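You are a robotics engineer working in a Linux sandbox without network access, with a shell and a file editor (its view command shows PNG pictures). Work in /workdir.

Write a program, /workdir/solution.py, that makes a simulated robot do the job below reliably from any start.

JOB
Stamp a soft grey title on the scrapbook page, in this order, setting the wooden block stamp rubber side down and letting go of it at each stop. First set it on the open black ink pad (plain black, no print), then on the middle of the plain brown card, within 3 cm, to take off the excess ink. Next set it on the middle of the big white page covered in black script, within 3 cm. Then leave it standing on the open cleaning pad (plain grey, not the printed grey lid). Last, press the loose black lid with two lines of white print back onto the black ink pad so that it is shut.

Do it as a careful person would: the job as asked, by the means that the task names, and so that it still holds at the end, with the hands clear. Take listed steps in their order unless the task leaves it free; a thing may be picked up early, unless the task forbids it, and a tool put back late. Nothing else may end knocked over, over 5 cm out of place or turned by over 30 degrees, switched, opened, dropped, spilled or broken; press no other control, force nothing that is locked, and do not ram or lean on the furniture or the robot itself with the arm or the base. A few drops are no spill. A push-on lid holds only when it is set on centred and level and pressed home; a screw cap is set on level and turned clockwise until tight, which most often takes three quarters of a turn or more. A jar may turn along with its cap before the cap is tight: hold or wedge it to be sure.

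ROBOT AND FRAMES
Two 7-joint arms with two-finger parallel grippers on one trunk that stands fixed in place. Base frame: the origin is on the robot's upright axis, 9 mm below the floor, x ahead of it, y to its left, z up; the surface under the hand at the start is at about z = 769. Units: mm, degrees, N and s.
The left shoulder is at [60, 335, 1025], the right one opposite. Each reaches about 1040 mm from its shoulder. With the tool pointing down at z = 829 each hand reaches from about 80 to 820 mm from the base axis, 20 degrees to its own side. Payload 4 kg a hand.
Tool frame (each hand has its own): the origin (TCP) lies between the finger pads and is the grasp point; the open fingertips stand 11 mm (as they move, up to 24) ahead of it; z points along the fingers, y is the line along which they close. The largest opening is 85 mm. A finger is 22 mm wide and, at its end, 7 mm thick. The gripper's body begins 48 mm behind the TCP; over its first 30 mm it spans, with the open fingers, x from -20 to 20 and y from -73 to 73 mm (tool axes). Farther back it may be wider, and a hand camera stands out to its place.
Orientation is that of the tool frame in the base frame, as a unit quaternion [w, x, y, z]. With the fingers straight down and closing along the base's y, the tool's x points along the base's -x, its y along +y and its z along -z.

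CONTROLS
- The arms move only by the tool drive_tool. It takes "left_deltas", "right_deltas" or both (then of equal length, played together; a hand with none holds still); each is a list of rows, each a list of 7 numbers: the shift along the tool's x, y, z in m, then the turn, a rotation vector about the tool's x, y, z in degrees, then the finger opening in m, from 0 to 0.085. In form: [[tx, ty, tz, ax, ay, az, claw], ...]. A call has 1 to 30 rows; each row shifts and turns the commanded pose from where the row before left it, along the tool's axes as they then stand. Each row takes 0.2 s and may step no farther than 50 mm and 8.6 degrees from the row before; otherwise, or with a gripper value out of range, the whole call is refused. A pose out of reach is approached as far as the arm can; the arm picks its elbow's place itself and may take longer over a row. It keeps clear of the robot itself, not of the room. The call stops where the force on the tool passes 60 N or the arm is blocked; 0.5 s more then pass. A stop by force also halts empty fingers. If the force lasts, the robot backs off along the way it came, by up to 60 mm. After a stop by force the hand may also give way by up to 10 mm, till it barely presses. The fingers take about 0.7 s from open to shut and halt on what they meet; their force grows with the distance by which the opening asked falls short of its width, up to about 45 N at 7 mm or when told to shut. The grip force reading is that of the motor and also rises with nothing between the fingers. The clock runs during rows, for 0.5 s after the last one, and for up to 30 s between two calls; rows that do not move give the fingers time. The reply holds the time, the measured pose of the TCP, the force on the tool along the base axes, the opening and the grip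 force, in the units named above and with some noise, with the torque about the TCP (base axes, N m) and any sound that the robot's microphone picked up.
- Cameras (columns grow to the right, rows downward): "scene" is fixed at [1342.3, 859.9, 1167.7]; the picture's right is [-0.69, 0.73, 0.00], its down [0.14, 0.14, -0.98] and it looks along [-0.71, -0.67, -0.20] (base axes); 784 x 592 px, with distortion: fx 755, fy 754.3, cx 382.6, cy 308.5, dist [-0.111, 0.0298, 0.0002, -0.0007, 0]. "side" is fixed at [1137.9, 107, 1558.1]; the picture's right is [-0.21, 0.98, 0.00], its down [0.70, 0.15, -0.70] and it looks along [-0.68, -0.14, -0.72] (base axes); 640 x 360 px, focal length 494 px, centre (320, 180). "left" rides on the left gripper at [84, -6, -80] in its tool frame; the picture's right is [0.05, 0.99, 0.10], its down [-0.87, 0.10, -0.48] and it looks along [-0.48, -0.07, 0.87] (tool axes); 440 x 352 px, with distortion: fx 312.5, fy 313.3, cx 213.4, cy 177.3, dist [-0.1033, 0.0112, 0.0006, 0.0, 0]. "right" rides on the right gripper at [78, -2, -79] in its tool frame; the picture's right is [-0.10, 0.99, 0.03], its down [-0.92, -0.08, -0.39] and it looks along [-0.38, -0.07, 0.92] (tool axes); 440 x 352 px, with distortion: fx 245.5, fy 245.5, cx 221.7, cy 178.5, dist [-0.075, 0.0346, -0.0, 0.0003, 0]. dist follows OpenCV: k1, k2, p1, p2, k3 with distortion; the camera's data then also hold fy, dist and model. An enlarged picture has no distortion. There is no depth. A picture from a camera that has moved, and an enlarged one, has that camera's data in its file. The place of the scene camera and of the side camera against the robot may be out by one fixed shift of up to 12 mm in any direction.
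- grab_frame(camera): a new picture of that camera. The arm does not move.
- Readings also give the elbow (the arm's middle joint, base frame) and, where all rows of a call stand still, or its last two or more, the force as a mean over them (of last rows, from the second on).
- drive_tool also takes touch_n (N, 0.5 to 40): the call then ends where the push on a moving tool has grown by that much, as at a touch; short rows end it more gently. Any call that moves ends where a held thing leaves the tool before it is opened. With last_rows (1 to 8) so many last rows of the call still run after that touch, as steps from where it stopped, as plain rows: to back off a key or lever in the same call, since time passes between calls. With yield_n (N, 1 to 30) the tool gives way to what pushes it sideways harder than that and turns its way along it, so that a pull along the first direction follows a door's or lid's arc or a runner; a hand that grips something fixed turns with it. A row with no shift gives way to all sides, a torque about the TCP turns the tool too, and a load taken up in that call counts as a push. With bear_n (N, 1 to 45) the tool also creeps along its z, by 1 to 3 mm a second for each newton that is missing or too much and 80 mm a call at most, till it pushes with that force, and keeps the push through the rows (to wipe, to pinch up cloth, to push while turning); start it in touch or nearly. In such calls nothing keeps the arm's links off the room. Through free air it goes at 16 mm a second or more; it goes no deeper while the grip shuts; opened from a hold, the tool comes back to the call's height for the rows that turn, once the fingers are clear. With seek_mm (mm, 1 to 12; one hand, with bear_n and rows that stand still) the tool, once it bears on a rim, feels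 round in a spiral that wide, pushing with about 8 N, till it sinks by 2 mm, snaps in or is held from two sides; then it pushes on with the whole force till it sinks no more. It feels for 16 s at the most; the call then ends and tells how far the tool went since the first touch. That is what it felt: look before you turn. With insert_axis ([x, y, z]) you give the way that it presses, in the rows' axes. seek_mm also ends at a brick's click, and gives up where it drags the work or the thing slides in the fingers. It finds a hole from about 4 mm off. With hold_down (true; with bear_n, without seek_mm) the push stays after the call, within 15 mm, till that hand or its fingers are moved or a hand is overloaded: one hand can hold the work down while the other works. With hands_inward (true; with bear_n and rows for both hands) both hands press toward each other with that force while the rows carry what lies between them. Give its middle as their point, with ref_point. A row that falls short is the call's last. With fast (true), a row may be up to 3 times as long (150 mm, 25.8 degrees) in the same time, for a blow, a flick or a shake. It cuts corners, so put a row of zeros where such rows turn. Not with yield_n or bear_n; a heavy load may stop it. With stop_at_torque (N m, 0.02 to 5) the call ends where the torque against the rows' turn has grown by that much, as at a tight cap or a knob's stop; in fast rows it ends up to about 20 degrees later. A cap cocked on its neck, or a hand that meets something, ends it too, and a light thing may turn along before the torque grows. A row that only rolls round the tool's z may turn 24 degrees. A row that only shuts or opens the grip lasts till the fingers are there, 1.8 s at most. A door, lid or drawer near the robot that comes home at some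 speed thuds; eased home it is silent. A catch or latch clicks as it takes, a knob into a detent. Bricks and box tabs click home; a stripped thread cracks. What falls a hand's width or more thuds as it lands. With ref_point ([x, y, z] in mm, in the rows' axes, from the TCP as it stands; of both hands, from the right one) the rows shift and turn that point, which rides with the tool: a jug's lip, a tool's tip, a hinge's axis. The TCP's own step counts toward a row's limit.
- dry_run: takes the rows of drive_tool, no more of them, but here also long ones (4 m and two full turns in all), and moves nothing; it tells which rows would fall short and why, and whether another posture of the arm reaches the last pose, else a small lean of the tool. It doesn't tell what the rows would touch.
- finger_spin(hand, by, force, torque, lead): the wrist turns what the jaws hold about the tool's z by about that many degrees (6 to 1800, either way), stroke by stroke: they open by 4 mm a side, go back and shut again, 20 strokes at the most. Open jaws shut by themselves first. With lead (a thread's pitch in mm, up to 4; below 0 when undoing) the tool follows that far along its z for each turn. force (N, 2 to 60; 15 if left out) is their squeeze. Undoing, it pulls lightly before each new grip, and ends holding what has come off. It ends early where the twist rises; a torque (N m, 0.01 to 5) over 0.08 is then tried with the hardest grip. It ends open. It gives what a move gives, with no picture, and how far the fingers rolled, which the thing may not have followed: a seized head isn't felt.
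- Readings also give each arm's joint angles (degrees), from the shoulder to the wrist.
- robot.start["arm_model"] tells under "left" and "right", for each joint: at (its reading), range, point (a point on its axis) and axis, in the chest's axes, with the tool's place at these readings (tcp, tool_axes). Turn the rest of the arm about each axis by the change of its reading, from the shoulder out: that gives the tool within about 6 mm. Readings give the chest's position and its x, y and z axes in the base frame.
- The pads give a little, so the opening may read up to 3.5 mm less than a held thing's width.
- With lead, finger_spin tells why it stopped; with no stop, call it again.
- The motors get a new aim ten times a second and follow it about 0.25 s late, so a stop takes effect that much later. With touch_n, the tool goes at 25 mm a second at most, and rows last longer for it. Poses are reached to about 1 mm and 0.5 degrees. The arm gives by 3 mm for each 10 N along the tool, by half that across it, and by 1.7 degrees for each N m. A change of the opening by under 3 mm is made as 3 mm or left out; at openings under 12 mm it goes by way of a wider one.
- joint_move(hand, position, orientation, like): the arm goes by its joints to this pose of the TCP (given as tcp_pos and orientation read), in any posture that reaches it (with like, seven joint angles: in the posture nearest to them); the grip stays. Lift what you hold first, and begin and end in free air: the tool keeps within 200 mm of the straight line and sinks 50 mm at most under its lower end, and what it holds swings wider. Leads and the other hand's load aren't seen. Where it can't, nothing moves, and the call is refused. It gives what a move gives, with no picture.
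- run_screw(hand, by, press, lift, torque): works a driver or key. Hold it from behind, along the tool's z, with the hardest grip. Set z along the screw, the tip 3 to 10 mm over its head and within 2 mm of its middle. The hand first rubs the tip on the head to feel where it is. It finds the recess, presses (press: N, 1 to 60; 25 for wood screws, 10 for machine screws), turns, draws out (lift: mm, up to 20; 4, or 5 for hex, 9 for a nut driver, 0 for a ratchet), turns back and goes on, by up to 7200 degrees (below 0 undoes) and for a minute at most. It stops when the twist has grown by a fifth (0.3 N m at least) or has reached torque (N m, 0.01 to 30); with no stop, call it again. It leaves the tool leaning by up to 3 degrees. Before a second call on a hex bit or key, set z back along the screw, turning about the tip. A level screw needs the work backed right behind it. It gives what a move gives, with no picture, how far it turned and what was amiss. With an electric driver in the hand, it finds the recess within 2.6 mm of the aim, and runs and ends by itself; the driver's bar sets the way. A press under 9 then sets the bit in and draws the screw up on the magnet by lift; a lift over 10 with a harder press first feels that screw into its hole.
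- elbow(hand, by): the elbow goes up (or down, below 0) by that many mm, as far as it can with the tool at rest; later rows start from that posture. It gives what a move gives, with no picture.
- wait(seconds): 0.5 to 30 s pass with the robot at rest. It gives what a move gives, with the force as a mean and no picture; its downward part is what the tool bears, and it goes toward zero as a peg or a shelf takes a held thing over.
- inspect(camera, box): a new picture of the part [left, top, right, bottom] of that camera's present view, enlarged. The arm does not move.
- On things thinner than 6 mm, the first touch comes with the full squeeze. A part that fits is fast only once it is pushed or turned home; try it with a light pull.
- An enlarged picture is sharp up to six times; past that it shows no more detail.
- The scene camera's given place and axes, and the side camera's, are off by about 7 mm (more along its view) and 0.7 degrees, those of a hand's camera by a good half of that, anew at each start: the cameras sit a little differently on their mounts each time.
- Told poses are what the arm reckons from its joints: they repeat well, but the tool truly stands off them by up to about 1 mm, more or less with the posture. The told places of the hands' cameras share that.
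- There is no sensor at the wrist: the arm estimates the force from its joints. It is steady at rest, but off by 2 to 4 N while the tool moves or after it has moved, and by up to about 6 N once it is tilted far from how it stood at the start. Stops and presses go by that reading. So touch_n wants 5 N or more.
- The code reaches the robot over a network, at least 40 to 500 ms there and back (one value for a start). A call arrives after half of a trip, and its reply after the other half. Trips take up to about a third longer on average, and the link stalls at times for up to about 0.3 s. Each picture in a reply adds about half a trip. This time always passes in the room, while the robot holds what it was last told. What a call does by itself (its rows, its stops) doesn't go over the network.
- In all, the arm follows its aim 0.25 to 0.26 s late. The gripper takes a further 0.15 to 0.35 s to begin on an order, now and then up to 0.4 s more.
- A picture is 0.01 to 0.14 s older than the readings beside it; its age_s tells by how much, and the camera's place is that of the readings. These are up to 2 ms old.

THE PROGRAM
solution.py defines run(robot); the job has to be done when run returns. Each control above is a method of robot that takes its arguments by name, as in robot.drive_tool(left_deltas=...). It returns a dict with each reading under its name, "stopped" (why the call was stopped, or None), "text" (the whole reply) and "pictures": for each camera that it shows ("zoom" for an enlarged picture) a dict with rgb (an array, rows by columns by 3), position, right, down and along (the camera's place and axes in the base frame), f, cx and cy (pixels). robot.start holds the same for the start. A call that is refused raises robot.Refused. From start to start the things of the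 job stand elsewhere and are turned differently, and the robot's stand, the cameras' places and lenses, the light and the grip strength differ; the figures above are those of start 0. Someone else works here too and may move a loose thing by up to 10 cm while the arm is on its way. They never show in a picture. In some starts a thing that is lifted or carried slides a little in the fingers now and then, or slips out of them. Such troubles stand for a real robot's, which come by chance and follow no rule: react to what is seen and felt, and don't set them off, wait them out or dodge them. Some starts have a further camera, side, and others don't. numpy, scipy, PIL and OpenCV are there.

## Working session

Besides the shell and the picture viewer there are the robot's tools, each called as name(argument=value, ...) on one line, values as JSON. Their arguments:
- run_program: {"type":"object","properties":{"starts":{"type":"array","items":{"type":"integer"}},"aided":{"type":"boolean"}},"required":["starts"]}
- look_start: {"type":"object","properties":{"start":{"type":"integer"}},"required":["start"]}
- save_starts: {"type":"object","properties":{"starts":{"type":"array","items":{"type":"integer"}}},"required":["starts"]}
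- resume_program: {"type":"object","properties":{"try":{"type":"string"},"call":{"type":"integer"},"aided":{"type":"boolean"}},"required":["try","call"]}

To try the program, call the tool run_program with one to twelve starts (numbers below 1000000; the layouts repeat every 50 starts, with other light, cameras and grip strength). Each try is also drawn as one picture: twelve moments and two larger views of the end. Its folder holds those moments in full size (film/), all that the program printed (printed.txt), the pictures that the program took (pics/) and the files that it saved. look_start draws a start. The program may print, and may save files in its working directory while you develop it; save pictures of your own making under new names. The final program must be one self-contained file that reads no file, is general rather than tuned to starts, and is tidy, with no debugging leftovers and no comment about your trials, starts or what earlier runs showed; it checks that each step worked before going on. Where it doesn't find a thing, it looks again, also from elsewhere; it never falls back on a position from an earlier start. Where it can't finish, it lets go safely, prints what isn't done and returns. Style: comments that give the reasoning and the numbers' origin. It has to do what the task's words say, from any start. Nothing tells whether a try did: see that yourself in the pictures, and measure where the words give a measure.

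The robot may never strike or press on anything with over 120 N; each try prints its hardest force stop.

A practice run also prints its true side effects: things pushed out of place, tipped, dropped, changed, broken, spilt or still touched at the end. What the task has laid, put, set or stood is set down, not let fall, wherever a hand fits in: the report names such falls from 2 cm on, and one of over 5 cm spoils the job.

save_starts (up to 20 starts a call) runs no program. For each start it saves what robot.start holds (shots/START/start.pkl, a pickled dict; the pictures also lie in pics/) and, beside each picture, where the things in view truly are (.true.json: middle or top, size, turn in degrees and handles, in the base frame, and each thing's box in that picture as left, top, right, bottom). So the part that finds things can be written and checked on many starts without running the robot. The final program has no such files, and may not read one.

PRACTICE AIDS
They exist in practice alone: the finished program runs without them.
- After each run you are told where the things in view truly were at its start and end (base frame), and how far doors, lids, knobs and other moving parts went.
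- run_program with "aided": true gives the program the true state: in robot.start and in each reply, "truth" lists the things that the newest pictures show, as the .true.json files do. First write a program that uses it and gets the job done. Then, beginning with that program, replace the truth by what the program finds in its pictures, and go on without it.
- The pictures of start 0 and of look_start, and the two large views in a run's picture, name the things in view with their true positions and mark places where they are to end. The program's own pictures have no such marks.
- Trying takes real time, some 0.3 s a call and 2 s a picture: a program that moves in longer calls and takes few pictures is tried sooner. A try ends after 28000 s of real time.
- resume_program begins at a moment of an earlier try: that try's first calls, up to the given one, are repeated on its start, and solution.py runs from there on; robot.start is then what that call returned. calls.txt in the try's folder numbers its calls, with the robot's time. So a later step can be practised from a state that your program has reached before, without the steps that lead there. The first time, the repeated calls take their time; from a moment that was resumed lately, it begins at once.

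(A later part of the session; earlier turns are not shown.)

```bash
cd /workdir && sed -n 420,860p main.py
```

```text
    if sign < 0:  # nothing lighter than the inside counts, or a gleam on a rim would make an edge
        inside = view.sample(image, grid(top, axes, np.divide(size, 1.3), 2))[0]
        image = np.minimum(image, np.median(inside, (0, 1)))
    play, n = int(0.02 * size[0] / step), int(reach / step)  # sizes may be 4 % off
    for turns in (np.arange(-4, 4.1, 1), np.arange(-0.6, 0.61, 0.15)):
        fits = []
        for trial in (axes @ turn(angle) for angle in turns):
            sides = []
            for k in range(4):
                side = trial @ turn(90 * k)
                middle = top + side[:, 0] * size[k % 2] / 2
                if sign > 0 and (camera - middle) @ side[:, 0] > 0:
                    middle = middle - side[:, 2] * size[2]
                strip = (2 * (n + play) * step, 0.8 * size[1 - k % 2])  # the corners are round
                values, seen = view.sample(image, grid(middle, side, strip, step))
                change = ((np.gradient(values, axis=1) * seen[..., None]).sum(0)
                          / np.maximum(seen.sum(0), len(seen) / 3)[:, None])
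                edge = sign * change.sum(1) if sign else np.linalg.norm(change, axis=1)
                sides.append(np.log(np.maximum(edge, 0) + 0.02))  # four faint beat three strong
            for grown in range(2 * play + 1):
                part = slice(grown, grown + 2 * n + 1)
                pairs = [sides[k][part] + sides[k + 2][part][::-1] for k in (0, 1)]
                shift = np.r_[np.argmax(pairs, 1) - n, 0] * step
                fits.append((np.max(pairs, 1).sum(), top + trial @ shift, trial))
        _, top, axes = max(fits, key=lambda fit: fit[0])
    return top, axes


class Face:
    """The print on a thing's top, learned from one view to find the thing in others."""
    COARSE, FINE = 0.8, 0.25

    def __init__(self, view, thing, size):
        self.size, self.sign = np.array(size, float), np.sign(thing.ink).item()
        self.scale = 1.0  # true size over learned size, which is true distance over measured one
        self.coarse = self.strokes(view, thing.top, thing.axes, size, self.COARSE)
        self.fine = self.strokes(view, thing.top, thing.axes, size, self.FINE)

    def strokes(self, view, top, axes, size, step):
        """Only what is as thin as print, at even contrast: edges and shadows drop out."""
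        grey, seen = view.sample(blur(view.grey, 0.5 * step / view.pixel_size(top)),
                                 grid(top, axes, size, step))
        pen = np.ones((int(2 / step + 5) | 1,) * 2)  # 2 mm for a stroke, and five steps of blur
        ink = cv2.morphologyEx(blur(self.sign * grey, 1), cv2.MORPH_TOPHAT, pen)
        ink = blur(ink, 0.7) - blur(ink, 4)
        return ink / np.sqrt(blur(ink ** 2, 6) + 0.04 ** 2) * seen  # grain stays under 0.04

    def search(self, view, top, axes, reach, turns):
        """The best (correlation, top, axes) within the plane of the given pose."""
        span = 2 * reach + np.linalg.norm(self.size)
        image, fits = self.strokes(view, top, axes, (span, span), self.COARSE), []
        for angle in turns:
            score, shift = best_match(turned(image, angle), self.coarse)
            trial = axes @ turn(angle)
            fits.append((score, top + trial @ shift * self.COARSE, trial))
        return max(fits, key=lambda fit: fit[0])

    def refine(self, view, top, axes):
        """From a pose within 3 mm, (correlation, top, axes) with the height and the tilt."""
        step, half = self.FINE, 16  # patches of 8 mm, about one letter
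        local = grid(np.zeros(3), np.eye(3), self.size, step)
        rows, columns = self.fine.shape
        inked = [at for at in product(range(half, rows - half, 8), range(half, columns - half, 8))
                 if window(self.fine, *at, half).std() > 0.55]
        camera, normal = view.camera()[0], axes[:, 2]
        top = camera + (top - camera) / self.scale
        for reach in (12, 6, 3, 3):
            image = self.strokes(view, top, axes, self.size + 2 * reach * step, step)
            marks, places = [], []
            for i, j in inked:
                score, shift = best_match(window(image, i + reach, j + reach, half + reach),
                                          window(self.fine, i, j, half))
                if score > 0.6:
                    marks.append(local[i, j])
                    places.append(top + axes @ (local[i, j] + shift * step))
            if len(marks) < 10:
                return 0, top, axes
            seen = view.rays(np.array(places))

            def gaps(x):
                trial = rotation(x[3:]) @ axes
                rays = view.rays(top + x[:3] + np.array(marks) @ trial.T)
                # Seen from straight above a slight tilt hardly shows, so lean on the expected one.
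                return np.r_[(rays * seen[:, 2:] / rays[:, 2:] - seen)[:, :2].ravel(),
                             trial[:, 2] - normal]

            x = least_squares(gaps, np.zeros(6), loss="soft_l1", f_scale=0.1).x
            top, axes = top + x[:3], rotation(x[3:]) @ axes
        image = self.strokes(view, top, axes, self.size, step)
        score = cv2.matchTemplate(image, self.fine, cv2.TM_CCOEFF_NORMED)[0, 0]
        return score, camera + (top - camera) * self.scale, axes

    def settle(self, view, top, z):
        """Where a known height tells the distance better than the print's size, go by that."""
        camera = view.camera()[0]
        ratio = (z - camera[2]) / (top[2] - camera[2])
        self.scale *= ratio
        return camera + (top - camera) * ratio


# ---------------------------------------------------------------- one arm

class Hand:
    # The arm's links as its model gives them: shoulder to elbow, to wrist, to TCP.
    UPPER, FORE, TOOL = 420.0, 314.0, 309.5

    def __init__(self, robot, name):
        self.robot, self.name = robot, name
        self.side = 1 if name == "left" else -1
        self.shoulder = np.array([60, 335 * self.side, 1025.0])
        self.opening = OPEN
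        self.mount, self.table = np.zeros(6), TABLE_ABOUT
        self.holds = None    # the width of what is held
        self.posture = None  # the joint angles at its resting place
        self.heard = ""
        self.note(robot.start)
        picture = robot.start["pictures"][name]
        self.eye = self.axes.T @ (picture["position"] - self.tcp)  # the camera in the tool's frame
        self.eye_axes = self.axes.T @ camera_axes(picture)

    def note(self, reply):
        self.tcp, orientation, self.force, self.width, self.joints = (
            np.float64(reply[f"{self.name}_{key}"])
            for key in ("tcp_pos", "orientation", "force", "width", "joint angles"))
        self.axes = Rotation.from_quat(np.roll(orientation, -1)).as_matrix()
        self.heard += str(reply.get("heard") or "")

    def strain(self, tcp, yaw, lean):
        """How awkward a pose is: about 0 if easy, inf if out of reach. Takes arrays of angles."""
        y, t = np.broadcast_arrays(np.radians(yaw), np.radians(lean))
        along = np.stack([np.sin(t) * np.cos(y), np.sin(t) * np.sin(y), -np.cos(t)], -1)
        wrist = tcp - self.TOOL * along - self.shoulder
        reach = np.linalg.norm(wrist, axis=-1)
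        twist = abs(yaw - heading(tcp - self.shoulder))
        # With the elbow up, the triangle of the links gives the forearm's slope. A tool in line
        # with the forearm is singular: the wrist flips there, and runs into its limits later.
        cosine = (self.FORE ** 2 + reach ** 2 - self.UPPER ** 2) / (2 * self.FORE * reach)
        slope = np.arccos(np.clip(cosine, -1, 1)) - np.arcsin(wrist[..., 2] / reach)
        swing = y - np.arctan2(wrist[..., 1], wrist[..., 0])
        bend = np.degrees(np.arccos(np.cos(slope) * np.sin(t) * np.cos(swing)
                                    + np.sin(slope) * np.cos(t)))
        cost = ((np.maximum(reach - 680, 0) / 15) ** 2 + (np.maximum(340 - reach, 0) / 30) ** 2
                + (np.maximum(22 - bend, 0) / 9) ** 2 + (twist / 70) ** 4)
        # The elbow's range of 2 to 145 degrees spans 243 to 734 mm; keep inside that.
        return np.where((reach > 275) & (reach < 726) & (twist < 110), cost, np.inf)

    def drive(self, rows, **guard):
        """Play rows; gives why they were stopped, or None."""
        for first in range(0, len(rows), 30):
            reply = self.robot.drive_tool(**{f"{self.name}_deltas": rows[first:first + 30]}, **guard)
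            self.note(reply)
            if self.holds and self.width < self.holds - 5:  # the pads give by 3.5 mm at most
                self.holds = None
                raise Retry("it slipped out of the fingers")
            if reply["stopped"]:
                return reply["stopped"]
        return None

    def rows(self, tcp, axes, step, ease):
        """Rows along a straight line. The heading turns by way of the front, and at first over
        the inner side: that is where the last joint has its range."""
        start = wrap(tool_yaw(self.axes) + 20 * self.side) - 20 * self.side
        swing = tool_yaw(axes) - start
        rest = rotation_vector((turn(swing) @ self.axes).T @ axes)
        # Eased rows peak at 1.5 times their mean, and a row may turn by 8.6 degrees.
        count = int(max(np.linalg.norm(tcp - self.tcp) / step,
                        (abs(swing) + np.linalg.norm(rest)) / 5.5)) + 1
        rows, place, frame = [], self.tcp, self.axes
        for t in np.arange(1, count + 1) / count:
            t = t * t * (3 - 2 * t) if ease else t
            new_place = self.tcp + (tcp - self.tcp) * t
            new_frame = turn(swing * t) @ self.axes @ rotation(rest * t)
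            rows.append(np.r_[frame.T @ (new_place - place) / 1000,
                              rotation_vector(frame.T @ new_frame), self.opening / 1000].tolist())
            place, frame = new_place, new_frame
        return rows

    def still(self, count):
        return [[0.0] * 6 + [float(self.opening) / 1000]] * count

    def go(self, tcp, axes=None, step=30, within=3):
        """Move through free air, correcting until it is that near. True if it got there."""
        axes = self.axes if axes is None else axes
        for _ in range(4):
            stopped = self.drive(self.rows(tcp, axes, step, True) + self.still(2))
            if stopped and "left the tool" not in stopped:
                raise Retry(f"the {self.name} arm was stopped on its way")
            if np.linalg.norm(tcp - self.tcp) < within:
                break
        return np.linalg.norm(tcp - self.tcp) < 3 and tilt(self.axes.T @ axes) < 2

    def reach(self, tcp, axes):
        """Go slowly, and about as near as the arm can."""
        if not self.go(tcp, axes, step=14, within=1.2):
            raise Retry(f"the {self.name} arm doesn't reach the place")

    def lower(self, z, step=1.2):
        """Go down to a height, or until something is touched. True if it was."""
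        tcp = np.r_[self.tcp[:2], z]
        return bool(self.drive(self.rows(tcp, self.axes, step, False), touch_n=TOUCH))

    def rise(self, height):
        if self.tcp[2] < self.table + height - 5:
            self.go(np.r_[self.tcp[:2], self.table + height], step=15)

    def open(self, width):
        self.opening = min(width, OPEN)
        self.drive(self.still(3))

    def viewpoint(self, point, height, axes):
        """The TCP at that height from which the camera looks straight at the point."""
        eye, gaze = axes @ self.eye, axes @ self.eye_axes[:, 2]
        return point - eye - gaze * (point[2] - self.table - height - eye[2]) / gaze[2]

    def aim(self, point, height, twist=0, lean=25):
        """Point the camera at a point from the easy pose nearest to the one wished for.
        The camera is tilted by about 25 degrees, so with that lean it looks straight down."""
        options = []
        for share, angle in product(np.linspace(0, 1, 8), range(-10, 71, 5)):
            yaw = heading(point - self.shoulder) + twist * share
            axes = tool_axes(yaw, angle)
            tcp = self.viewpoint(point, height, axes)
            wish = ((angle - lean) / 15) ** 2 + (twist * (1 - share) / 25) ** 2
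            options.append((wish + 2 * self.strain(tcp, yaw, angle), tcp, axes))
        cost, tcp, axes = min(options, key=lambda option: option[0])
        if np.isfinite(cost):
            self.rise(height)
            self.go(tcp, axes)

    def look(self):
        picture = self.robot.grab_frame(camera=self.name)["pictures"][self.name]
        # The arm may have settled a little since its last reading; the camera's place tells.
        self.axes = Rotation.from_matrix(camera_axes(picture) @ self.eye_axes.T).as_matrix()
        self.tcp = picture["position"] - self.axes @ self.eye
        return View(self, picture)

    def zoom(self, view, points):
        """An enlarged picture of the part of the present view that holds these points."""
        whole = np.array(view.grey.shape[::-1])
        pixels = np.clip(view.project(points), 0, whole)
        size = whole * np.clip((np.ptp(pixels, axis=0) / whole).max(), 1 / 6, 1)  # sharp up to 6 times
        corner = np.clip((pixels.min(0) + pixels.max(0) - size) / 2, 0, whole - size)
        box = [int(round(value)) for value in (*corner, *(corner + size))]
        return View(self, self.robot.inspect(camera=self.name, box=box)["pictures"]["zoom"])

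    def rest(self):
        """Go high and to its own side, out of the other arm's way, and untwist the arm there."""
        place, axes = np.array([500, 540 * self.side, TABLE_ABOUT + SURVEY]), tool_axes(0, 15)
        if np.linalg.norm(self.tcp - place) > 10:
            self.rise(WIDE)
            self.go(place, axes)
        if self.posture is None:
            self.posture = self.joints.tolist()
        elif self.twisted():
            orientation = np.roll(Rotation.from_matrix(self.axes).as_quat(), 1)
            try:
                self.note(self.robot.joint_move(hand=self.name, position=self.tcp.tolist(),
                                                orientation=orientation.tolist(), like=self.posture))
            except self.robot.Refused:
                pass  # it still works as it is, with less room to turn

    def twisted(self):
        """Whether a rolling joint has used up more than half of its 175 degrees."""
        return abs(self.joints[2::2]).max() > 100


# ---------------------------------------------------------------- the job

# quarter: the hand's heading less the thing's, in quarter turns; an odd one grips its length.
Plan = namedtuple("Plan", "cost hand quarter lean")


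class Job:
    def __init__(self, robot):
        self.robot = robot
        self.hands = [Hand(robot, name) for name in ("left", "right")]
        # Craft sizes: 3 x 2 inch pads, a 4 x 3 inch card, a 12 inch page. Against white, black
        # shows about a fifth as bright (log -1.6) and grey felt half (-0.6); wood and kraft
        # paper have 1.5 times as much red as blue (0.4 to 0.5). The glossy lid varies the most.
        self.stamp = Thing("stamp", (44, 24, 26), (-0.15, 0.38, -0.15), (0.3, 0.17, 0.18), 0.22, 1, -0.2)
        self.pad = Thing("ink pad", (74, 50, 12), (-1.6, 0, 0), (0.6, 0.27, 0.2), 0.45, 0, 0.14)
        self.lid = Thing("black lid", (79, 55, 8), (-1.3, 0, 0), (1.0, 0.27, 0.2), 0.35, 2, 0.5)
        self.card = Thing("brown card", (102, 76, 0), (-0.45, 0.48, -0.1), (0.35, 0.18, 0.18), 0.3, 0, 0.08)
        self.cleaner = Thing("cleaning pad", (73, 49, 12), (-0.6, -0.1, 0), (0.3, 0.18, 0.18), 0.3, 0, 0.06)
        self.page = Thing("page", (305, 305, 0), least=0.7, ink=-1)
        self.blocks = [self.card, self.cleaner, self.lid, self.pad, self.stamp]
        self.tried = Counter()  # the grips tried in this step; a new try prefers another
        self.map = None
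        self.leads = {}  # for each thing, the places where the last survey may have seen it

    # ------------------------------------------------------------ finding things

    def use(self, hand):
        """Clear the other arm away; only one works over the table at a time."""
        for other in self.hands:
            if other is not hand or hand.twisted():
                other.rest()
        return hand

    def nearest_hand(self, point):
        """The hand with the shorter way: its reach counts, and a little where it now is."""
        return self.use(min(self.hands, key=lambda hand: apart(hand.shoulder, point)
                            + 0.3 * apart(hand.tcp, point)))

    def survey(self, shift):
        views = []
        for hand in self.hands:
            self.use(hand).rise(WIDE)
            for x, y, lean in ((500, 470, 25), (500, 150, 25), (760, 150, 36), (760, 470, 36)):
                hand.go(np.array([x + shift, y * hand.side + shift, hand.table + SURVEY]),
                        tool_axes(0, lean))
                views.append(hand.look())
        return views

    def note_leads(self, views):
        places = {thing: [] for thing in self.blocks}
        for view in views:
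            for thing, found in spot(view, self.blocks).items():
                # From this far, glare or blur may hide the print, so it only ranks the places.
                for score, top, axes in found:
                    fits = print_fits(view, thing, top, axes, contrast=0.4)
                    places[thing].append((score * (1 if fits else 0.6), top))
        self.leads = {thing: [top for _, top in distinct(places[thing], thing)[:4]]
                      for thing in self.blocks}

    def calibrate(self, hand, survey):
        """Look at the script from many sides. Turns show the camera's offset, leans tell it
        from the table's height, and the far-apart survey views show its roll."""
        self.use(hand)
        toward = (hand.shoulder - self.page.top) * [1, 1, 0]
        distance = np.linalg.norm(toward)
        point = self.page.top + toward / distance * np.clip(distance - 560, -60, 90)  # easy reach
        views = []
        for height, twist, lean in ((200, 0, 25), (CLOSE, -70, 5), (CLOSE, -60, 45), (CLOSE, 0, -10),
                                    (CLOSE, 60, 45), (CLOSE, 70, 5), (CLOSE, 0, 15)):
            hand.aim(point, height, twist, lean)
            views.append(hand.look())
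        if fit_mount(hand, views + [view for view in survey if view.hand is hand], point):
            return True
        hand.mount, hand.table = np.zeros(6), TABLE_ABOUT
        return False

    def get_ready(self):
        for hand in self.hands:
            hand.rest()
        for shift in (0, 60, -60):
            views = self.survey(shift)
            if TableMap(views).find(self.page) and all(self.calibrate(hand, views)
                                                       for hand in self.hands):
                break
        else:
            raise GiveUp("the page wasn't seen well enough to calibrate the cameras on it")
        self.map = TableMap(views)
        self.note_leads(views)
        for thing in [self.page] + self.blocks:
            self.persist(self.search, thing)
        self.map.bare.append(self.stamp.top - UP * self.stamp.size[2])  # once it is taken

    def search_page(self):
        """Measure the page from over its corners, and learn the script in its middle."""
        page = self.page
        for shift in (None, None, 0, 60):
            if shift is not None:
                TableMap(self.survey(shift)).find(page)
            hand, before, views = self.nearest_hand(page.top), page.top, []
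            for k in range(4):
                hand.aim(before + page.axes @ turn(90 * k) @ [70, 70, 0], SURVEY)
                views.append(hand.look())
            if TableMap(views).find(page) and apart(page.top, before) < 40:
                page.face = Face(views[-1], page, (110, 110))
                return
        raise GiveUp("the page wasn't found")

    def search(self, thing, *places):
        """Find a thing with an empty hand: where it may be, then all over the table."""
        if thing is self.page:
            return self.search_page()
        places = [*places, thing.top] if thing.top is not None else self.leads[thing]
        for shift in (None, 60, -60):
            if shift is not None:
                self.note_leads(self.survey(shift))
                places = self.leads[thing]
            # Glare and the arm's shadow move with the camera, so look from three sides.
            for offset, place in product(([0, 0, 0], [80, 30, 0], [-80, -30, 0]), places):
                hand = self.nearest_hand(place)
                hand.aim(place + offset, WIDE)
                if self.see(hand, thing):
                    return None
                if thing is self.stamp and shift is None and self.stand_up(hand, place):
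                    raise Retry("it had fallen over")
        raise GiveUp(f"the {thing.name} wasn't found")

    def see(self, hand, thing, cover=None):
        """Look for a thing from where the hand is, and note its pose. cover: what may hide it."""
        def uncovered(view):
            if cover:
                view.hide(corners(cover.top, cover.axes, cover.size, 2))
            return view

        view = uncovered(hand.look())
        if thing.face:
            return self.follow(view, thing)
        for score, top, axes in spot(view, [thing])[thing][:4]:
            if score < thing.least:
                break
            close = uncovered(hand.zoom(view, corners(top, axes, thing.size, 9)))
            # What stands on it hides a part, and its shadow would pass for print.
            under = cover and apart(cover.top, top) < 30 and apart(thing.top, top) < 30
            in_sight = close.sample(close.grey, grid(top, axes, thing.size, 2))[1].mean()
            if under or (in_sight > 0.8 and print_fits(close, thing, top, axes)):
                thing.top, thing.axes = self.measure(close, thing, top, axes)
                if thing.lines:
                    thing.face = Face(close, thing, np.round(np.multiply(thing.size[:2], 0.85)))
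                return True
        return False

    def measure(self, view, thing, top, axes):
        if thing in (self.pad, self.cleaner):
            # The raised felt has a dark seam all round, where no cast shadow can mislead.
            return outline(view, top, axes, (70, 46, 0), -1)
        return outline(view, top, axes, thing.size, 1 if thing is self.lid else 0)

    def follow(self, view, thing):
        """Find a thing by its learned print."""
        if thing is self.page:  # its words repeat, so only a match close by can be trusted
            score, top, axes = thing.face.search(view, thing.top, thing.axes, 5, np.arange(-9, 10, 1.5))
            if score > 0.4:
                thing.top, thing.axes = np.r_[top[:2], view.hand.table], axes
            return score > 0.4
        middle, radius = view.field()
        score, top, axes = max(
            (thing.face.search(view, middle + UP * (thing.size[2] + under), np.eye(3),
                               min(radius, 260) - 30, range(0, 360, 5))
             for under in (0, self.pad.size[2])), key=lambda fit: fit[0])
        if score < 0.5:
            return False
        close = view.hand.zoom(view, corners(top, axes, thing.size, 5))
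        score, top, axes = thing.face.refine(close, top, axes)
        if score < 0.55:  # the page's script can pass the coarse match, but not the fine one
            return False
        for under in (0, self.pad.size[2]) if thing is self.stamp else (0,):
```

```bash
cd /workdir && sed -n 860,1290p main.py
```

```text
        for under in (0, self.pad.size[2]) if thing is self.stamp else (0,):
            z = view.hand.table + under + thing.size[2]
            if abs(top[2] - z) < 4.5 and tilt(axes) < LEVEL:
                top, axes = thing.face.settle(view, top, z), turn(heading(axes[:, 0]))
        thing.top, thing.axes = top, axes
        return True

    def check(self, hand, thing):
        """Look closely at a thing that the hand has just left."""
        hand.rise(CLOSE)
        hand.opening = OPEN
        for ahead in (0, 35, -35):
            point = thing.top + turn(tool_yaw(hand.axes)) @ [ahead, 0, 0]
            hand.go(hand.viewpoint(point, CLOSE, hand.axes))
            if self.see(hand, thing):
                return
        raise Retry(f"the {thing.name} isn't where it was left")

    # ------------------------------------------------------------ choosing a grip

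    def effort(self, hand, point, yaw, lean):
        """Strain of working at a point, more where a leaning hand lies low over clutter."""
        back = -np.stack([np.cos(np.radians(yaw)), np.sin(np.radians(yaw)), 0 * yaw], -1)
        slope = np.radians(max(lean, 1))
        low = (90 + 45 / np.sin(slope)) * np.tan(slope)  # so far back it is under a mug's height
        clutter = sum(self.map.clutter_at(point + back * way) for way in np.arange(80, low, 30))
        return hand.strain(point + UP * 25, yaw, lean) + 1.5 * clutter

    def crowded(self, thing, quarter):
        """Whether an open finger would come down on a pad or the lid beside the thing."""
        half = thing.size[1 - quarter % 2] / 2
        tips = [(x, side * (half + y), 0) for x, y, side in product((-12, 0, 12), (4, 18), (-1, 1))]
        tips = thing.top + np.array(tips) @ turn(thing.yaw + 90 * quarter).T
        return any((2 * abs((tips - other.top) @ other.axes) - 5 < other.size)[:, :2].all(1).any()
                   for other in (self.pad, self.cleaner, self.lid)
                   if other is not thing and other.top[2] > thing.top[2] - thing.size[2] + 4)

    def way_to_set(self, hand, thing, target, quarter, lean):
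        """The cost and the hand's heading of the best way to set the thing on the target."""
        angles = np.arange(0, 360, 180 if thing is self.lid else 10)
        yaws = wrap(target.yaw + angles + 90 * quarter)
        costs = (self.effort(hand, target.top, yaws, lean)
                 + ((yaws - wrap(thing.yaw + 90 * quarter)) / 150) ** 2)
        if target.size[2]:  # lengthwise, the stamp has the most felt around it
            costs += np.minimum((wrap(angles, 180) / 30) ** 2, 4)
        return costs.min(), yaws[costs.argmin()]

    def plan(self, thing, target):
        """Hand, grip and lean that do for both ends: the lean stays, to keep the thing level."""
        plans = []
        for hand, quarter, lean in product(self.hands, range(4), range(4, 63, 3)):
            cost = self.effort(hand, thing.top, wrap(thing.yaw + 90 * quarter), lean)
            if np.isfinite(cost):
                cost += self.way_to_set(hand, thing, target, quarter, lean)[0]
                # The stamp sits best by its long sides; the lid, crosswise, hides the least.
                cost += 1.5 * (quarter % 2 == (thing is self.stamp)) + 8 * self.crowded(thing, quarter)
                cost += ((lean - 20) / 18) ** 2 + apart(hand.tcp, thing.top) / 600
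                plans.append(Plan(cost + 2 * self.tried[hand, quarter], hand, quarter, lean))
        plans = [plan for plan in plans if np.isfinite(plan.cost)]
        if not plans:
            raise GiveUp(f"no arm reaches both the {thing.name} and the {target.name}")
        return min(plans, key=lambda plan: plan.cost)

    def plan_tipping(self, fallen):
        """A grip on the fallen stamp, and the place, heading and lean at which to let it go.

        The lean changes by a quarter turn at best; from 64 degrees on the stamp rocks the rest
        of the way. Where neither is in reach, it is first brought nearer as it lies.
        """
        options = []
        # Not on the page, where it would print; and by the ink pad, since farther off the top
        # of something tall and white could pass for the table.
        bare = [place for place in self.map.bare if apart(place, self.pad.top) < 250
                and all(apart(place, thing.top) > 90 for thing in self.blocks[:-1])]
        for hand in self.hands:
            near = [place for place in bare if hand.strain(place, heading(place - hand.shoulder), -16) < 9]
            near = sorted(near, key=lambda place: apart(place, fallen.top))[:8] or [fallen.top]
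            for quarter, lean, tip, place in product((1, 3), range(-20, 61, 4), (0, 64, 72, 80), near):
                yaw, end = wrap(fallen.yaw + 90 * quarter), lean + tip * (quarter - 2)
                if not -20 <= end <= 60:  # past these, the camera or the wrist nears the table
                    continue
                yaws = heading(place - hand.shoulder) + np.arange(-90, 91, 15)
                costs = (self.effort(hand, fallen.top, yaw, lean) + self.effort(hand, place, yaws, end)
                         + hand.strain((fallen.top + place) / 2, (yaw + yaws) / 2, (lean + end) / 2)
                         + (80 - tip) / 8 + 50 * (tip == 0) + apart(place, fallen.top) / 200)
                options.append((Plan(costs.min(), hand, quarter, lean), place, yaws[costs.argmin()], end))
        options = [option for option in options if np.isfinite(option[0].cost)]
        if not options:
            raise GiveUp("the stamp fell over where no arm can stand it up")
        return min(options, key=lambda option: option[0].cost)

    # ------------------------------------------------------------ moving things

    def approach(self, thing, target):
        """Bring a hand over the thing and look; plan anew if it no longer lies as it did."""
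        for _ in range(4):
            plan = self.plan(thing, target)
            hand, top, yaw = self.use(plan.hand), thing.top, thing.yaw
            axes = tool_axes(yaw + 90 * plan.quarter, plan.lean)
            hand.rise(CLOSE)
            hand.go(hand.viewpoint(top, CLOSE, axes), axes)
            self.check(hand, thing)
            if apart(thing.top, top) < 20 and abs(wrap(thing.yaw - yaw)) < 8:
                return plan
        raise Retry(f"the {thing.name} doesn't stay in one place")

    def take(self, thing, plan):
        """Grip the thing where it lies. Gives its seat: its top and axes in the tool's frame."""
        hand, width = plan.hand, thing.size[1 - plan.quarter % 2]
        base = thing.axes if tilt(thing.axes) > LEVEL else turn(thing.yaw)
        axes = base @ tool_axes(90 * plan.quarter, plan.lean)
        # The lowest corner of the fingertips goes 6 mm over the stamp's foot, clear of the ink,
        # and 2 mm over the flat lid's; the part of the pads that grips is then at the middle.
        over, pads, lift = (2, [-5, 0, -3], 0.5) if thing is self.lid else (6, [0, 0, -9], 3)
        corner = axes @ [np.copysign(10, -plan.lean), 0, fingertip(width)]
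        pads = axes @ (pads + UP * fingertip(width))
        normal = base[:, 2]
        tcp = thing.top - pads + normal * (over - thing.size[2] + (pads - corner) @ normal)
        hand.opening = min(width + 16, OPEN)
        hand.go(tcp + UP * (CLOSE - 40), axes)
        hand.reach(tcp + UP * (thing.size[2] + 8), axes)
        if hand.lower(tcp[2], 3):
            if hand.tcp[2] > tcp[2] + thing.size[2] / 2:
                raise Retry(f"the fingers met something beside the {thing.name}")
            hand.go(hand.tcp + UP * 3)
        # The tips swing forward as they shut. Rising meanwhile keeps them from squeezing the
        # thing down, which would shove light paper out from under it.
        if hand.opening > width + 8:
            hand.open(width + 8)
        hand.opening = width - 8  # 7 mm short of the width gives the full grip
        seat = hand.axes.T @ (thing.top - hand.tcp), hand.axes.T @ thing.axes
        hand.drive(hand.rows(hand.tcp + UP * lift, axes, lift / 7.5, False), touch_n=30)
        hand.drive(hand.still(2))
        if abs(hand.width - width) > 4:
            raise Retry(f"the fingers missed the {thing.name}")
        hand.holds = hand.width
        return seat

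    def seat_in_hand(self, hand, thing, seat):
        """The held thing's top and axes in the tool's frame, seen anew: it may have slid."""
        top, axes = hand.tcp + hand.axes @ seat[0], hand.axes @ seat[1]
        view = hand.zoom(hand.look(), corners(top, axes, thing.size, 7))
        _, top, axes = thing.face.search(view, top, axes, 10, (-4, 0, 4))
        score, top, axes = thing.face.refine(view, top, axes)
        if score < 0.45:
            return seat
        if thing is self.lid:  # in the air it has no shadow beside it, so its edges show best
            top, axes = outline(view, top, axes, thing.size, 1, reach=2)
        return hand.axes.T @ (top - hand.tcp), hand.axes.T @ axes

    def detour(self, start, end):
        """A point to pass on the way, so that a thing which slipped would land on nothing that
        tips it, nor on the page's middle before its turn."""
        shun = [thing.top for thing in self.blocks + [self.page]
                if min(apart(thing.top, start), apart(thing.top, end)) > 90]
        aside = np.cross(UP, end - start) / max(apart(start, end), 1)

        def cost(offset):
            via = (start + end) / 2 + aside * offset
            path = np.r_[np.linspace(start, via, 15), np.linspace(via, end, 15)]
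            return abs(offset) / 5 + sum(max(80 - apart(path, point).min(), 0) for point in shun)

        offset = min(range(-100, 101, 20), key=cost)
        return [(start + end) / 2 + aside * offset] if offset else []

    def carry(self, thing, target, plan, seat):
        """Carry the thing low up to the target and see that anew. Gives the heading to set it by."""
        hand = plan.hand
        # Its foot passes 22 mm over the table: over the shut pads' 15 mm, yet a short way to fall.
        # The lid goes over the stamp on its pad too, where that stands near the way.
        way = np.linspace(thing.top, target.top, 20)
        foot = 48 if thing is self.lid and apart(way, self.stamp.top).min() < 150 else 22
        height = foot + thing.size[2] - (hand.axes @ seat[0])[2]
        hand.rise(height)
        # It may have been moved by 10 cm; a picture from here shows about 8 cm to each side.
        offsets = [(0, 0), (-70, 0), (-40, 70), (50, 50), (50, -50), (-40, -70)]
        missed = 0
        for _ in range(len(offsets) + 3):
            cost, yaw = self.way_to_set(hand, thing, target, plan.quarter, plan.lean)
            if not np.isfinite(cost) or missed == len(offsets):
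                break
            axes, before = tool_axes(yaw, plan.lean), (target.top, target.yaw)
            tcp = (self.lookout(hand, thing, target, seat, axes, height)
                   + turn(yaw) @ [*offsets[missed], 0])
            for via in self.detour(hand.tcp, tcp):
                hand.go(via, tool_axes((yaw + tool_yaw(hand.axes)) / 2, plan.lean), step=20)
            hand.go(tcp, axes, step=20)
            thing.top, thing.axes = hand.tcp + hand.axes @ seat[0], hand.axes @ seat[1]
            if not self.see(hand, target, cover=thing):
                missed += 1
            elif missed or apart(target.top, before[0]) > 12 or abs(wrap(target.yaw - before[1], 180)) > 6:
                missed = 0
            else:
                return yaw + wrap(target.yaw - before[1], 180)
        raise Retry(f"the {target.name} isn't where it was")

    @staticmethod
    def lookout(hand, thing, target, seat, axes, height):
        """The TCP from which the camera sees the target just past the held thing."""
        ahead = turn(tool_yaw(axes))[:, 0]
        eye = axes @ hand.eye
        held = corners(axes @ seat[0], axes @ seat[1], thing.size) - eye
        hidden = (eye + held * (target.size[2] - height - eye[2]) / held[:, 2:]) @ ahead
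        depth = min(np.ptp(corners(target.top, target.axes, target.size) @ ahead) / 2, 50)
        return np.r_[(target.top - ahead * (hidden.max() + depth + 8))[:2], hand.table + height]

    @staticmethod
    def holding_at(seat, top, axes):
        """The tool's pose that brings the held thing to this one."""
        tool = axes @ seat[1].T
        return top - tool @ seat[0], tool

    def hover(self, hand, thing, seat, top, level):
        """Bring the held thing level just over a pose. Gives its seat, as seen there."""
        for gap in (12, 5):
            seat = self.seat_in_hand(hand, thing, seat)
            hand.reach(*self.holding_at(seat, top + UP * gap, level))
        return seat

    def set_stamp(self, hand, target, seat, level):
        stamp, top = self.stamp, target.top + UP * self.stamp.size[2]
        tcp, _ = self.holding_at(self.hover(hand, stamp, seat, top, level), top, level)
        stamp.top, stamp.axes = top, level
        # Let go a hair over it: pressed down in the grip, the stamp would shove the paper.
        if hand.lower(tcp[2] + 1.8):
            hand.go(hand.tcp + UP * 2)

    def set_lid(self, hand, pad, seat, level):
        """The lid has less play on the pad than the arm's 1 mm, so hook one corner over the rim,
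        draw it against the pad, which lines up with it, and only then lower the rest."""
        lid, top, hand.heard = self.lid, pad.top + UP * self.lid.size[2], ""
        sides = np.sign((hand.shoulder - top) @ level) * [1, 1, 0]
        corner = level @ sides
        seat = self.hover(hand, lid, seat, top + corner * 3, level)
        lid.top, lid.axes = top, level
        # Set off by 3 mm it can't sink in, so a touch gives the height of the rim.
        if not hand.lower(hand.tcp[2] - 13, 1):
            raise Retry("the ink pad wasn't under the lid")
        rim = top[2] = (hand.tcp + hand.axes @ seat[0])[2]
        # That corner dips by 5 mm, while the two next to it stay 1.5 mm over the rim.
        dipped = level @ rotation(np.degrees(np.cross(UP, 5 * sides / lid.size)))
        for out, over, axes in ((3, 2, dipped), (-1.2, 1.5, dipped), (-2, -3, level)):
            pose = self.holding_at(seat, top + corner * out + UP * over, axes)
            hand.drive(hand.rows(*pose, 1, False), touch_n=2 * TOUCH)
        hand.lower(hand.tcp[2] - 5, 0.7)
        top[2] = (hand.tcp + hand.axes @ seat[0])[2]
        if top[2] > rim - 2:  # centred, it sinks by about 4 mm before it has to be pressed
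            raise Retry("it didn't sink over the rim")

    @staticmethod
    def let_go(hand):
        hand.holds = None
        hand.open(hand.width + 16)
        hand.rise(CLOSE)

    def stand_up(self, hand, near):
        """If the stamp lies fallen near that place, turn it toward its rubber. True if it did."""
        glimpse = spot_fallen(hand, self.stamp, near)
        if not glimpse:
            return False
        hand.aim(glimpse.top, CLOSE)  # only from straight above does it show which face is up
        fallen = spot_fallen(hand, self.stamp, glimpse.top)
        if not fallen or apart(fallen.top, glimpse.top) > 40:
            return False
        self.stamp.top, self.stamp.axes = fallen.top, fallen.axes
        plan, place, yaw, lean = self.plan_tipping(fallen)
        hand, axes = self.use(plan.hand), tool_axes(yaw, lean)
        seat = self.take(fallen, plan)
        box = corners(axes @ seat[0], axes @ seat[1], fallen.size)
        tcp = np.r_[(place - box.mean(0))[:2], hand.table + 1.5 - box[:, 2].min()]
        hand.go(hand.tcp + UP * 22)
        hand.reach(tcp + UP * 22, axes)
        self.stamp.top = np.r_[place[:2], hand.table + self.stamp.size[2]]
        hand.lower(tcp[2], 2)
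        self.let_go(hand)
        return True

    def move(self, thing, target):
        """Take the thing, set it on the target, let go and look at it there."""
        plan = self.approach(thing, target)
        hand = plan.hand
        self.tried[hand, plan.quarter] += 1
        seat = self.take(thing, plan)
        source = hand.tcp - UP, hand.axes, thing.top, thing.axes
        try:
            level = turn(self.carry(thing, target, plan, seat) - 90 * plan.quarter)
            (self.set_stamp if thing is self.stamp else self.set_lid)(hand, target, seat, level)
        except Retry:
            if hand.holds:  # put it back, to search with an empty hand
                tcp, axes, thing.top, thing.axes = source
                hand.rise(tcp[2] - hand.table + 25)
                hand.go(np.r_[tcp[:2], hand.tcp[2]], axes, step=20)
                hand.lower(tcp[2], 3)
                self.let_go(hand)
            raise
        self.let_go(hand)
        self.check(hand, thing)
        return hand

    def free_hands(self):
        """Set down what is still held, open the fingers and lift them clear."""
        for hand in self.hands:
            if hand.holds:
                hand.holds = None
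                hand.lower(hand.table, 2)
            if hand.tcp[2] < hand.table + CLOSE - 10:
                self.let_go(hand)
            hand.opening = OPEN

    def recover(self, thing, target=None):
        """After a failed try, free the hands and find the thing and its target anew."""
        here = min((hand.tcp for hand in self.hands), key=lambda tcp: tcp[2])
        self.free_hands()
        if not target:
            return
        # What slipped lies some way back from where the hand stopped.
        before, way = thing.top, apart(thing.top, here)
        self.search(thing, *(before + (here - before) * [1, 1, 0] * (1 - back / way)
                             for back in (50, 150) if back < way))
        shift = thing.top - before
        if target.size[2] and apart(before, target.top) < 15 < apart(shift, 0) and abs(shift[2]) < 3:
            target.top = target.top + shift * [1, 1, 0]  # as high as before: its pad went along
        elif apart(thing.top, target.top) > 70:  # else the thing hides it
            self.search(target)

    def persist(self, attempt, *things):
        """Try a step until its check passes."""
        self.tried.clear()
        trouble = None
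        for _ in range(TRIES):
            try:
                if trouble:
                    self.recover(*things)
                return attempt(*things)
            except Retry as retry:
                trouble = str(retry)
            print(f"Trouble with the {things[0].name}: {trouble}. Looking again.")
        raise GiveUp(trouble)

    # ------------------------------------------------------------ the steps

    def stands_on(self, hand, target):
        """Whether the stamp, just seen, is upright on the target's middle."""
        stamp = self.stamp
        rests = tilt(stamp.axes) < 10 and abs(stamp.top[2] - stamp.size[2] - target.top[2]) < 5
        # On a pad its height shows that the pad is under it; paper has to be seen.
        if not target.size[2] and not self.see(hand, target, cover=stamp):
            hand.aim(target.top, WIDE)
            if not self.see(hand, target, cover=stamp):
                self.search(target)
        # 12 mm keeps the rubber on the felt; 20 mm is safely within the 3 cm asked for.
        return rests and apart(stamp.top, target.top) < (12 if target.size[2] else 20)

    def try_stamp(self, stamp, target):
        if not self.stands_on(self.move(stamp, target), target):
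            raise Retry("it doesn't stand on the middle")

    def try_keep(self, stamp, target):
        """At the end the stamp must still stand where it was left."""
        hand = self.nearest_hand(stamp.top)
        hand.aim(stamp.top, CLOSE)
        self.check(hand, stamp)
        if not self.stands_on(hand, target):
            self.try_stamp(stamp, target)

    def lid_gap(self, hand):
        """How far the lid, just seen, is over its shut height, where it overlaps the pad by 5 mm."""
        if tilt(self.lid.axes) > 2.2 or apart(self.lid.top, self.pad.top) > 15:
            return np.inf
        return abs(self.lid.top[2] - hand.table - (self.pad.size[2] + self.lid.size[2] - 5))

    def press(self, hand):
        """Press the lid's middle with shut fingertips until it snaps."""
        top = self.lid.top
        yaw = heading(top - hand.shoulder)
        lean = min(range(4, 60, 2), key=lambda lean: hand.strain(top + UP * 25, yaw, lean) + lean / 8)
        axes = tool_axes(yaw, lean)
        tcp = top - axes @ [-9, 0, fingertip(0)]  # leaning, the tips touch with their rear corner
        hand.opening = 0
        hand.go(np.r_[tcp[:2], hand.table + CLOSE], axes)
        hand.reach(tcp + UP * 8, axes)
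        if not hand.lower(tcp[2] - 8, 1):
            raise Retry("the lid wasn't under the fingers")
        # The arm gives, so each 4 mm adds some 5 N; a push fit takes 45 N at most.
        for _ in range(14):
            pressing = hand.rows(np.r_[tcp[:2], hand.tcp[2] - 4], hand.axes, 1, False)
            if hand.drive(pressing) or hand.force[2] > (12 if "snap" in hand.heard else 50):
                break
        hand.rise(CLOSE)

    def try_lid(self, lid, pad):
        hand = self.nearest_hand(lid.top)
        if self.lid_gap(hand) > 3.2:  # half way from sunk over the rim to lying on it
            hand = self.move(lid, pad)
            if self.lid_gap(hand) > 3.2:
                raise Retry("it doesn't sit on the pad")
        pad.top = np.r_[lid.top[:2], pad.top[2]]
        self.press(hand)
        self.check(hand, lid)
        # Unpressed it stands 1.3 mm higher, which is near the camera's limit; the snap is surer.
        if self.lid_gap(hand) > (2.5 if "snap" in hand.heard else 0.6):
            raise Retry("it didn't go home")

    def run(self):
        steps = [("finding the things", self.get_ready, ())]
        steps += [(f"setting the stamp on the {target.name}", self.persist,
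                   (self.try_stamp, self.stamp, target))
                  for target in (self.pad, self.card, self.page, self.cleaner)]
        steps += [("shutting the ink pad", self.persist, (self.try_lid, self.lid, self.pad)),
                  ("checking that the stamp still stands on the cleaning pad", self.persist,
                   (self.try_keep, self.stamp, self.cleaner))]
        troubles = (GiveUp, Retry, self.robot.Refused)
        for done, (name, step, arguments) in enumerate(steps):
            try:
                step(*arguments)
            except troubles as trouble:
                print(f"Stopped: {trouble}. Not done: {'; '.join(s[0] for s in steps[done:])}.")
                break
            print(f"Done: {name}.")
        for tidy in (self.free_hands, *(hand.rest for hand in self.hands)):
            try:
                tidy()
            except troubles as trouble:
                print(f"A hand may not be clear: {trouble}.")


def run(robot):
    Job(robot).run()
```

```bash
cd /workdir && cat dbg.py rec.py sm.sh lg.sh mk.sh; cat x_topple.py; cat ed.py show.py | head -60
```

```text
# ======== test wrapper
import pickle as _pk, time as _tm, builtins as _bi
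_LOG=[];_REC=[];_T={};_TAG=['']
_N={'stamp':'road trip stamp','ink pad':'black ink pad','black lid':'black ink pad lid','brown card':'kraft card','page':'script scrapbook page','cleaning pad':'stamp cleaning pad'}
np.set_printoptions(suppress=True,linewidth=200,precision=2)
def _log(*a): _LOG.append(' '.join(str(x) for x in a))
def print(*a):
    _log('PRINT',*a)
    if not str(a[0]).startswith('Done'): _bi.print(*a)
def _truth(r):
    t=r.get('truth'); t=t['things'] if isinstance(t,dict) else t
    for x in t or []:
        o=_T.get(x['name'])
        if o and 'pennant' not in x['name'] and (np.linalg.norm(np.subtract(o['centre'],x['centre']))>1.8 or abs(o.get('tilt',0)-x.get('tilt',0))>2): _log('      MOVED',x['name'],o['centre'],o.get('yaw'),'->',x['centre'],x.get('yaw'),x.get('tilt'))
        _T[x['name']]=x
def _err(name,top,axes):
    t=_T.get(_N.get(name))
    if not t or top is None: return ''
    c=np.r_[t['centre'][:2],t['top_z'] if 'top_z' in t else t['centre'][2]+t['size'][2]/2]
    return f"ERR {top-c} yaw {wrap(heading(axes[:,0])-t['yaw'],180) if 'yaw' in t else 0:.1f} tilt {tilt(axes):.1f}/{t.get('tilt')}"
class _Robot:
    def __init__(s,r): s.r=r; s.start=r.start; s.Refused=r.Refused; _truth(r.start); s.n=0
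    def __getattr__(s,k):
        def f(**kw):
            r=getattr(s.r,k)(**kw); s.n+=1
            if k in('drive_tool','joint_move'):
                h=kw.get('hand') or ('left' if 'left_deltas' in kw else 'right'); A=Rotation.from_quat(np.roll(r[h+'_orientation'],-1)).as_matrix()
                ex={a:b for a,b in r.items() if not a.startswith(('left_','right_','left joints','right joints','chest','text','pictures','truth','time','stopped'))}
                _log('   ',s.n,r['time'],k[0],h,len(kw.get(h+'_deltas',[])),r[h+'_tcp_pos'],round(tool_yaw(A)),round(np.degrees(np.arctan2(A[2,0],-A[2,2]))),'F',r[h+'_force'],'w',r[h+'_width'],'q',np.round(r[h+'_joint angles']).astype(int),[a for a in kw if 'deltas' not in a] or '',(r['stopped'] or '')[:70],ex or '')
            _truth(r); return r
        return f
_vi=View.__init__
def _v(s,hand,pic):
    _vi(s,hand,pic); p=dict(pic); p['rgb']=cv2.imencode('.png',np.asarray(pic['rgb'],np.uint8))[1]
    _REC.append(dict(tag=_TAG[0],hand=hand.name,pic=p,w=hand.width,p=hand.tcp,R=hand.axes,T={k:_T[k] for k in _N.values() if k in _T},holds=hand.holds,known={t.name:(t.top,t.axes) for t in _JOB[0].blocks+[_JOB[0].page]})); s.id=len(_REC)-1
View.__init__=_v
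def _wrap(o,n,fmt,tag=None):
    f=o[n] if isinstance(o,dict) else getattr(o,n)
    def g(*a,**k):
        if tag: _TAG[0]=tag(*a,**k)
        r=f(*a,**k); m=fmt(r,*a,**k)
        if m: _log(n.upper(),m)
        return r
    if isinstance(o,dict): o[n]=g
    else: setattr(o,n,g)
_G=globals()
_wrap(Job,'see',lambda r,s,h,t,*a,**k:f"{t.name} {r} #{len(_REC)-1} {t.top} {'' if t.top is None else (round(t.yaw,1),round(t.top[2]-h.table,1),round(tilt(t.axes),1))} {_err(t.name,t.top,t.axes)}".replace('np.float64',''),lambda s,h,t,*a,**k:'see '+t.name)
_wrap(Job,'survey',lambda *a:'',lambda *a:'survey')
_wrap(Job,'search_page',lambda r,s:f"{s.page.top} {_err('page',s.page.top,s.page.axes)}",lambda *a:'page')
_wrap(Job,'calibrate',lambda r,s,h,v:f"{h.name} {r} {h.mount} {h.table:.1f} true {_T.get('script scrapbook page',{}).get('top_z')}",lambda *a:'calib')
_wrap(Job,'plan',lambda r,s,t,g,*a,**k:r and f"{t.name}>{g.name} {r.cost:.1f} {r.hand.name} q{r.quarter} lean {r.lean}")
_wrap(Job,'seat_in_hand',lambda r,s,h,t,seat,*a,**k:f"#{len(_REC)-1} {r[0]} d {r[0]-seat[0]} {rotation_vector(r[1]@seat[1].T)} {_err(t.name,h.tcp+h.axes@r[0],h.axes@r[1])}",lambda s,h,t,*a,**k:'held '+t.name)
_wrap(_G,'spot_fallen',lambda r,s,*a:f"#{len(_REC)-1} {r and (r.size,r.top,round(r.yaw))} {_T.get('road trip stamp',{}).get('centre')}",lambda *a:'fallen')
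_wrap(Job,'plan_tipping',lambda r,s,*a:f"{r[0].cost:.1f} {r[0].hand.name} q{r[0].quarter} lean {r[0].lean} -> {r[1].round()} {r[2]:.0f} {r[3]}")
_wrap(Job,'lid_gap',lambda r,*a:f"{r:.2f}")
_wrap(Face,'search',lambda r,s,v,*a:f"  #{v.id} {r[0]:.2f}")
_wrap(Face,'refine',lambda r,s,v,*a:f"  #{v.id} {r[0]:.2f}")
_wrap(_G,'spot',lambda r,v,ts:len(ts)<4 and f"  #{v.id} {[[(round(a,2),b[:2].round().tolist()) for a,b,c in r[t][:3]] for t in ts]}")
_wrap(_G,'outline',lambda r,v,top,axes,*a,**k:f"  #{v.id} {axes.T@(r[0]-top)} {heading((axes.T@r[1])[:,0]):.2f}")
_JOB=[]
def run(robot):
    t=_tm.process_time()
    try:
        _JOB[:]=[Job(_Robot(robot))]; _JOB[0].run()
    except Exception:
        import traceback; print(traceback.format_exc())
    _log('CPU',round(_tm.process_time()-t),'pics',len(_REC))
    open('log.txt','w').write('\n'.join(_LOG)+'\n'); _pk.dump((_REC,{h.name:(h.mount,h.table) for h in _JOB[0].hands}),open('rec2.pkl','wb'))
import pickle,numpy as np,cv2,sys,types
import main
from show import tile,lab
np.set_printoptions(suppress=True,linewidth=200,precision=2)
N={'stamp':'road trip stamp','ink pad':'black ink pad','black lid':'black ink pad lid','brown card':'kraft card','page':'script scrapbook page','cleaning pad':'stamp cleaning pad'}
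def load(d):
    R,C=pickle.load(open(f'runs/{d}/rec2.pkl','rb'))
    for i,r in enumerate(R): r['cal']=C[r['hand']]; r['i']=i; r['zoom']='dist' not in r['pic']
    return R
def view(r):
    p=dict(r['pic']); p['rgb']=cv2.imdecode(p['rgb'],1)
    return main.View(types.SimpleNamespace(name=r['hand'],width=r['w'],tcp=r['p'],axes=r['R'],mount=r['cal'][0],table=r['cal'][1]),p)
def job():
    s=pickle.load(open('shots/0/start.pkl','rb')); return main.Job(types.SimpleNamespace(start=s))
def tru(r,k):
    t=r['T'].get(N[k])
    if t is None: return None
    if 'corners' in t:
        c=np.array(t['corners']); e=sorted([c[1]-c[0],c[2]-c[1]],key=lambda a:-np.linalg.norm(a))
        return np.r_[t['centre'][:2],t['top_z']],main.turn(main.heading(e[0]))
    return np.r_[t['centre'][:2],t['centre'][2]+t['size'][2]/2],main.turn(t['yaw'])
if __name__=='__main__':
    R=load(sys.argv[1]); ids=[j for a in sys.argv[2:] for j in (range(int(a.split('-')[0]),int(a.split('-')[-1])+1))]
    tile([lab((lambda v:(v.rgb-8)*np.dstack([1+0*v.free,1+0*v.free,2-v.free]))(view(R[i])),f"{i} {R[i]['tag']}") for i in ids],4,'o.png')
OLD=['009_start%d'%i for i in (1,26,17,2,19,21,13,28,33,10)]+['006_start14']
def load_old(d):
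    R=pickle.load(open(f'runs/{d}/rec.pkl','rb')); M,Z=pickle.load(open('cal.pkl','rb'))[d]
    for i,r in enumerate(R): r['cal']=M[r['hand']],Z[r['hand']]; r['i']=i; r['zoom']='dist' not in r['pic']; r['pic']['rgb']=cv2.imencode('.png',r['pic']['rgb'])[1]
    return R
# summary of a run's log
grep -E "^(CALIB|SEE|PLAN|PRINT|LID_GAP|CPU|SEARCH_PAGE)" runs/$1/log.txt | sed -E 's/\[[^]]*\] \(\(/(/; s/[()]//g; s/ +/ /g; s/SEE (.*) False (#[0-9]+).*/SEE \1 False \2/' | cut -c1-${2:-110}
sed -n "$2p" runs/$1/log.txt | sed -E 's/ q \[[^]]*\]//; s/ +/ /g; s/\((left|right) hand\)//' | cut -c1-${3:-150}
cat main.py dbg.py $1 > solution.py

def _run(s):
    s.get_ready(); rng=np.random.default_rng(int(s.stamp.top[0])); st=s.stamp
    for n,(kind,where) in enumerate((('side',s.page.top+[-60,80,0]),('end',s.page.top+[-80,-60,0]),('back',s.page.top+[-70,30,0]),('side',s.card.top),('side',s.page.top+[-40,0,0]))):
      try:
        _log('==== TOPPLE',kind); keep=s.map.bare,s.pad.top; bl=s.blocks
        s.map.bare=[where]; s.pad.top=where+[150,0,0]; s.blocks=[st]
        f=replace(s.fallen[0],size=(44,24,26),top=st.top,axes=st.axes@turn(180*(n%2))) if kind!='end' else replace(s.fallen[0],size=(24,44,26),top=st.top,axes=st.axes@turn(90))
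        h=s.nearest_hand(st.top); s.see_fallen=lambda *a:f; s.stand_up(h,st.top); del s.see_fallen
        if kind=='back':
            h=s.nearest_hand(st.top); h.aim(st.top,CLOSE); f=s.see_fallen(h,st.top); f.axes=f.axes@turn(180)
            s.see_fallen=lambda *a:f; s.stand_up(h,st.top); del s.see_fallen
      except Exception as e: print('setup',repr(e)); s.__dict__.pop('see_fallen',None); s.free_hands()
      s.map.bare,s.pad.top=keep; s.blocks=bl
      s.nearest_hand(st.top).look(); t=_T['road trip stamp']; print(kind,'toppled',t['centre'],t['tilt'])
      try: s.persist(s.search,st)
      except GiveUp as e: print(e); break
      t=_T['road trip stamp']; print('  ->',t['centre'],t['tilt'])
Job.run=_run
def ed(*pairs,f='main.py'):
    s=open(f).read()
    for a,b in zip(pairs[::2],pairs[1::2]):
        assert s.count(a)==1,(s.count(a),a)
        s=s.replace(a,b)
    open(f,'w').write(s)
def between(a,b,new,f='main.py'):
    s=open(f).read(); assert s.count(a)==1,(s.count(a),a); i=s.index(a); j=s.index(b,i+1)
    open(f,'w').write(s[:i]+new+s[j:])
import sys,pickle,numpy as np,cv2
def load(d): return pickle.load(open(f'runs/{d}/rec.pkl','rb'))
def tile(ims,nc,out):
    h=max(i.shape[0] for i in ims);w=max(i.shape[1] for i in ims)
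    W=np.zeros((h*((len(ims)+nc-1)//nc),w*nc,3),np.uint8)
    for k,i in enumerate(ims):
        if i.ndim==2: i=np.dstack([i]*3)
        W[h*(k//nc):h*(k//nc)+i.shape[0],w*(k%nc):w*(k%nc)+i.shape[1]]=np.clip(i,0,255)
    cv2.imwrite(out,W[...,::-1])
def lab(im,t):
    im=np.ascontiguousarray(np.clip(im,0,255).astype(np.uint8)); cv2.putText(im,str(t),(3,14),0,.45,(255,0,0),1); return im
if __name__=='__main__':
    R=load(sys.argv[1]); tags=sys.argv[2:]
    tile([lab(r['pic']['rgb'],f"{i} {r['tag']} {r['hand']}") for i,r in enumerate(R) if any(r['tag'].startswith(t) for t in tags)],4,'o.png')
```

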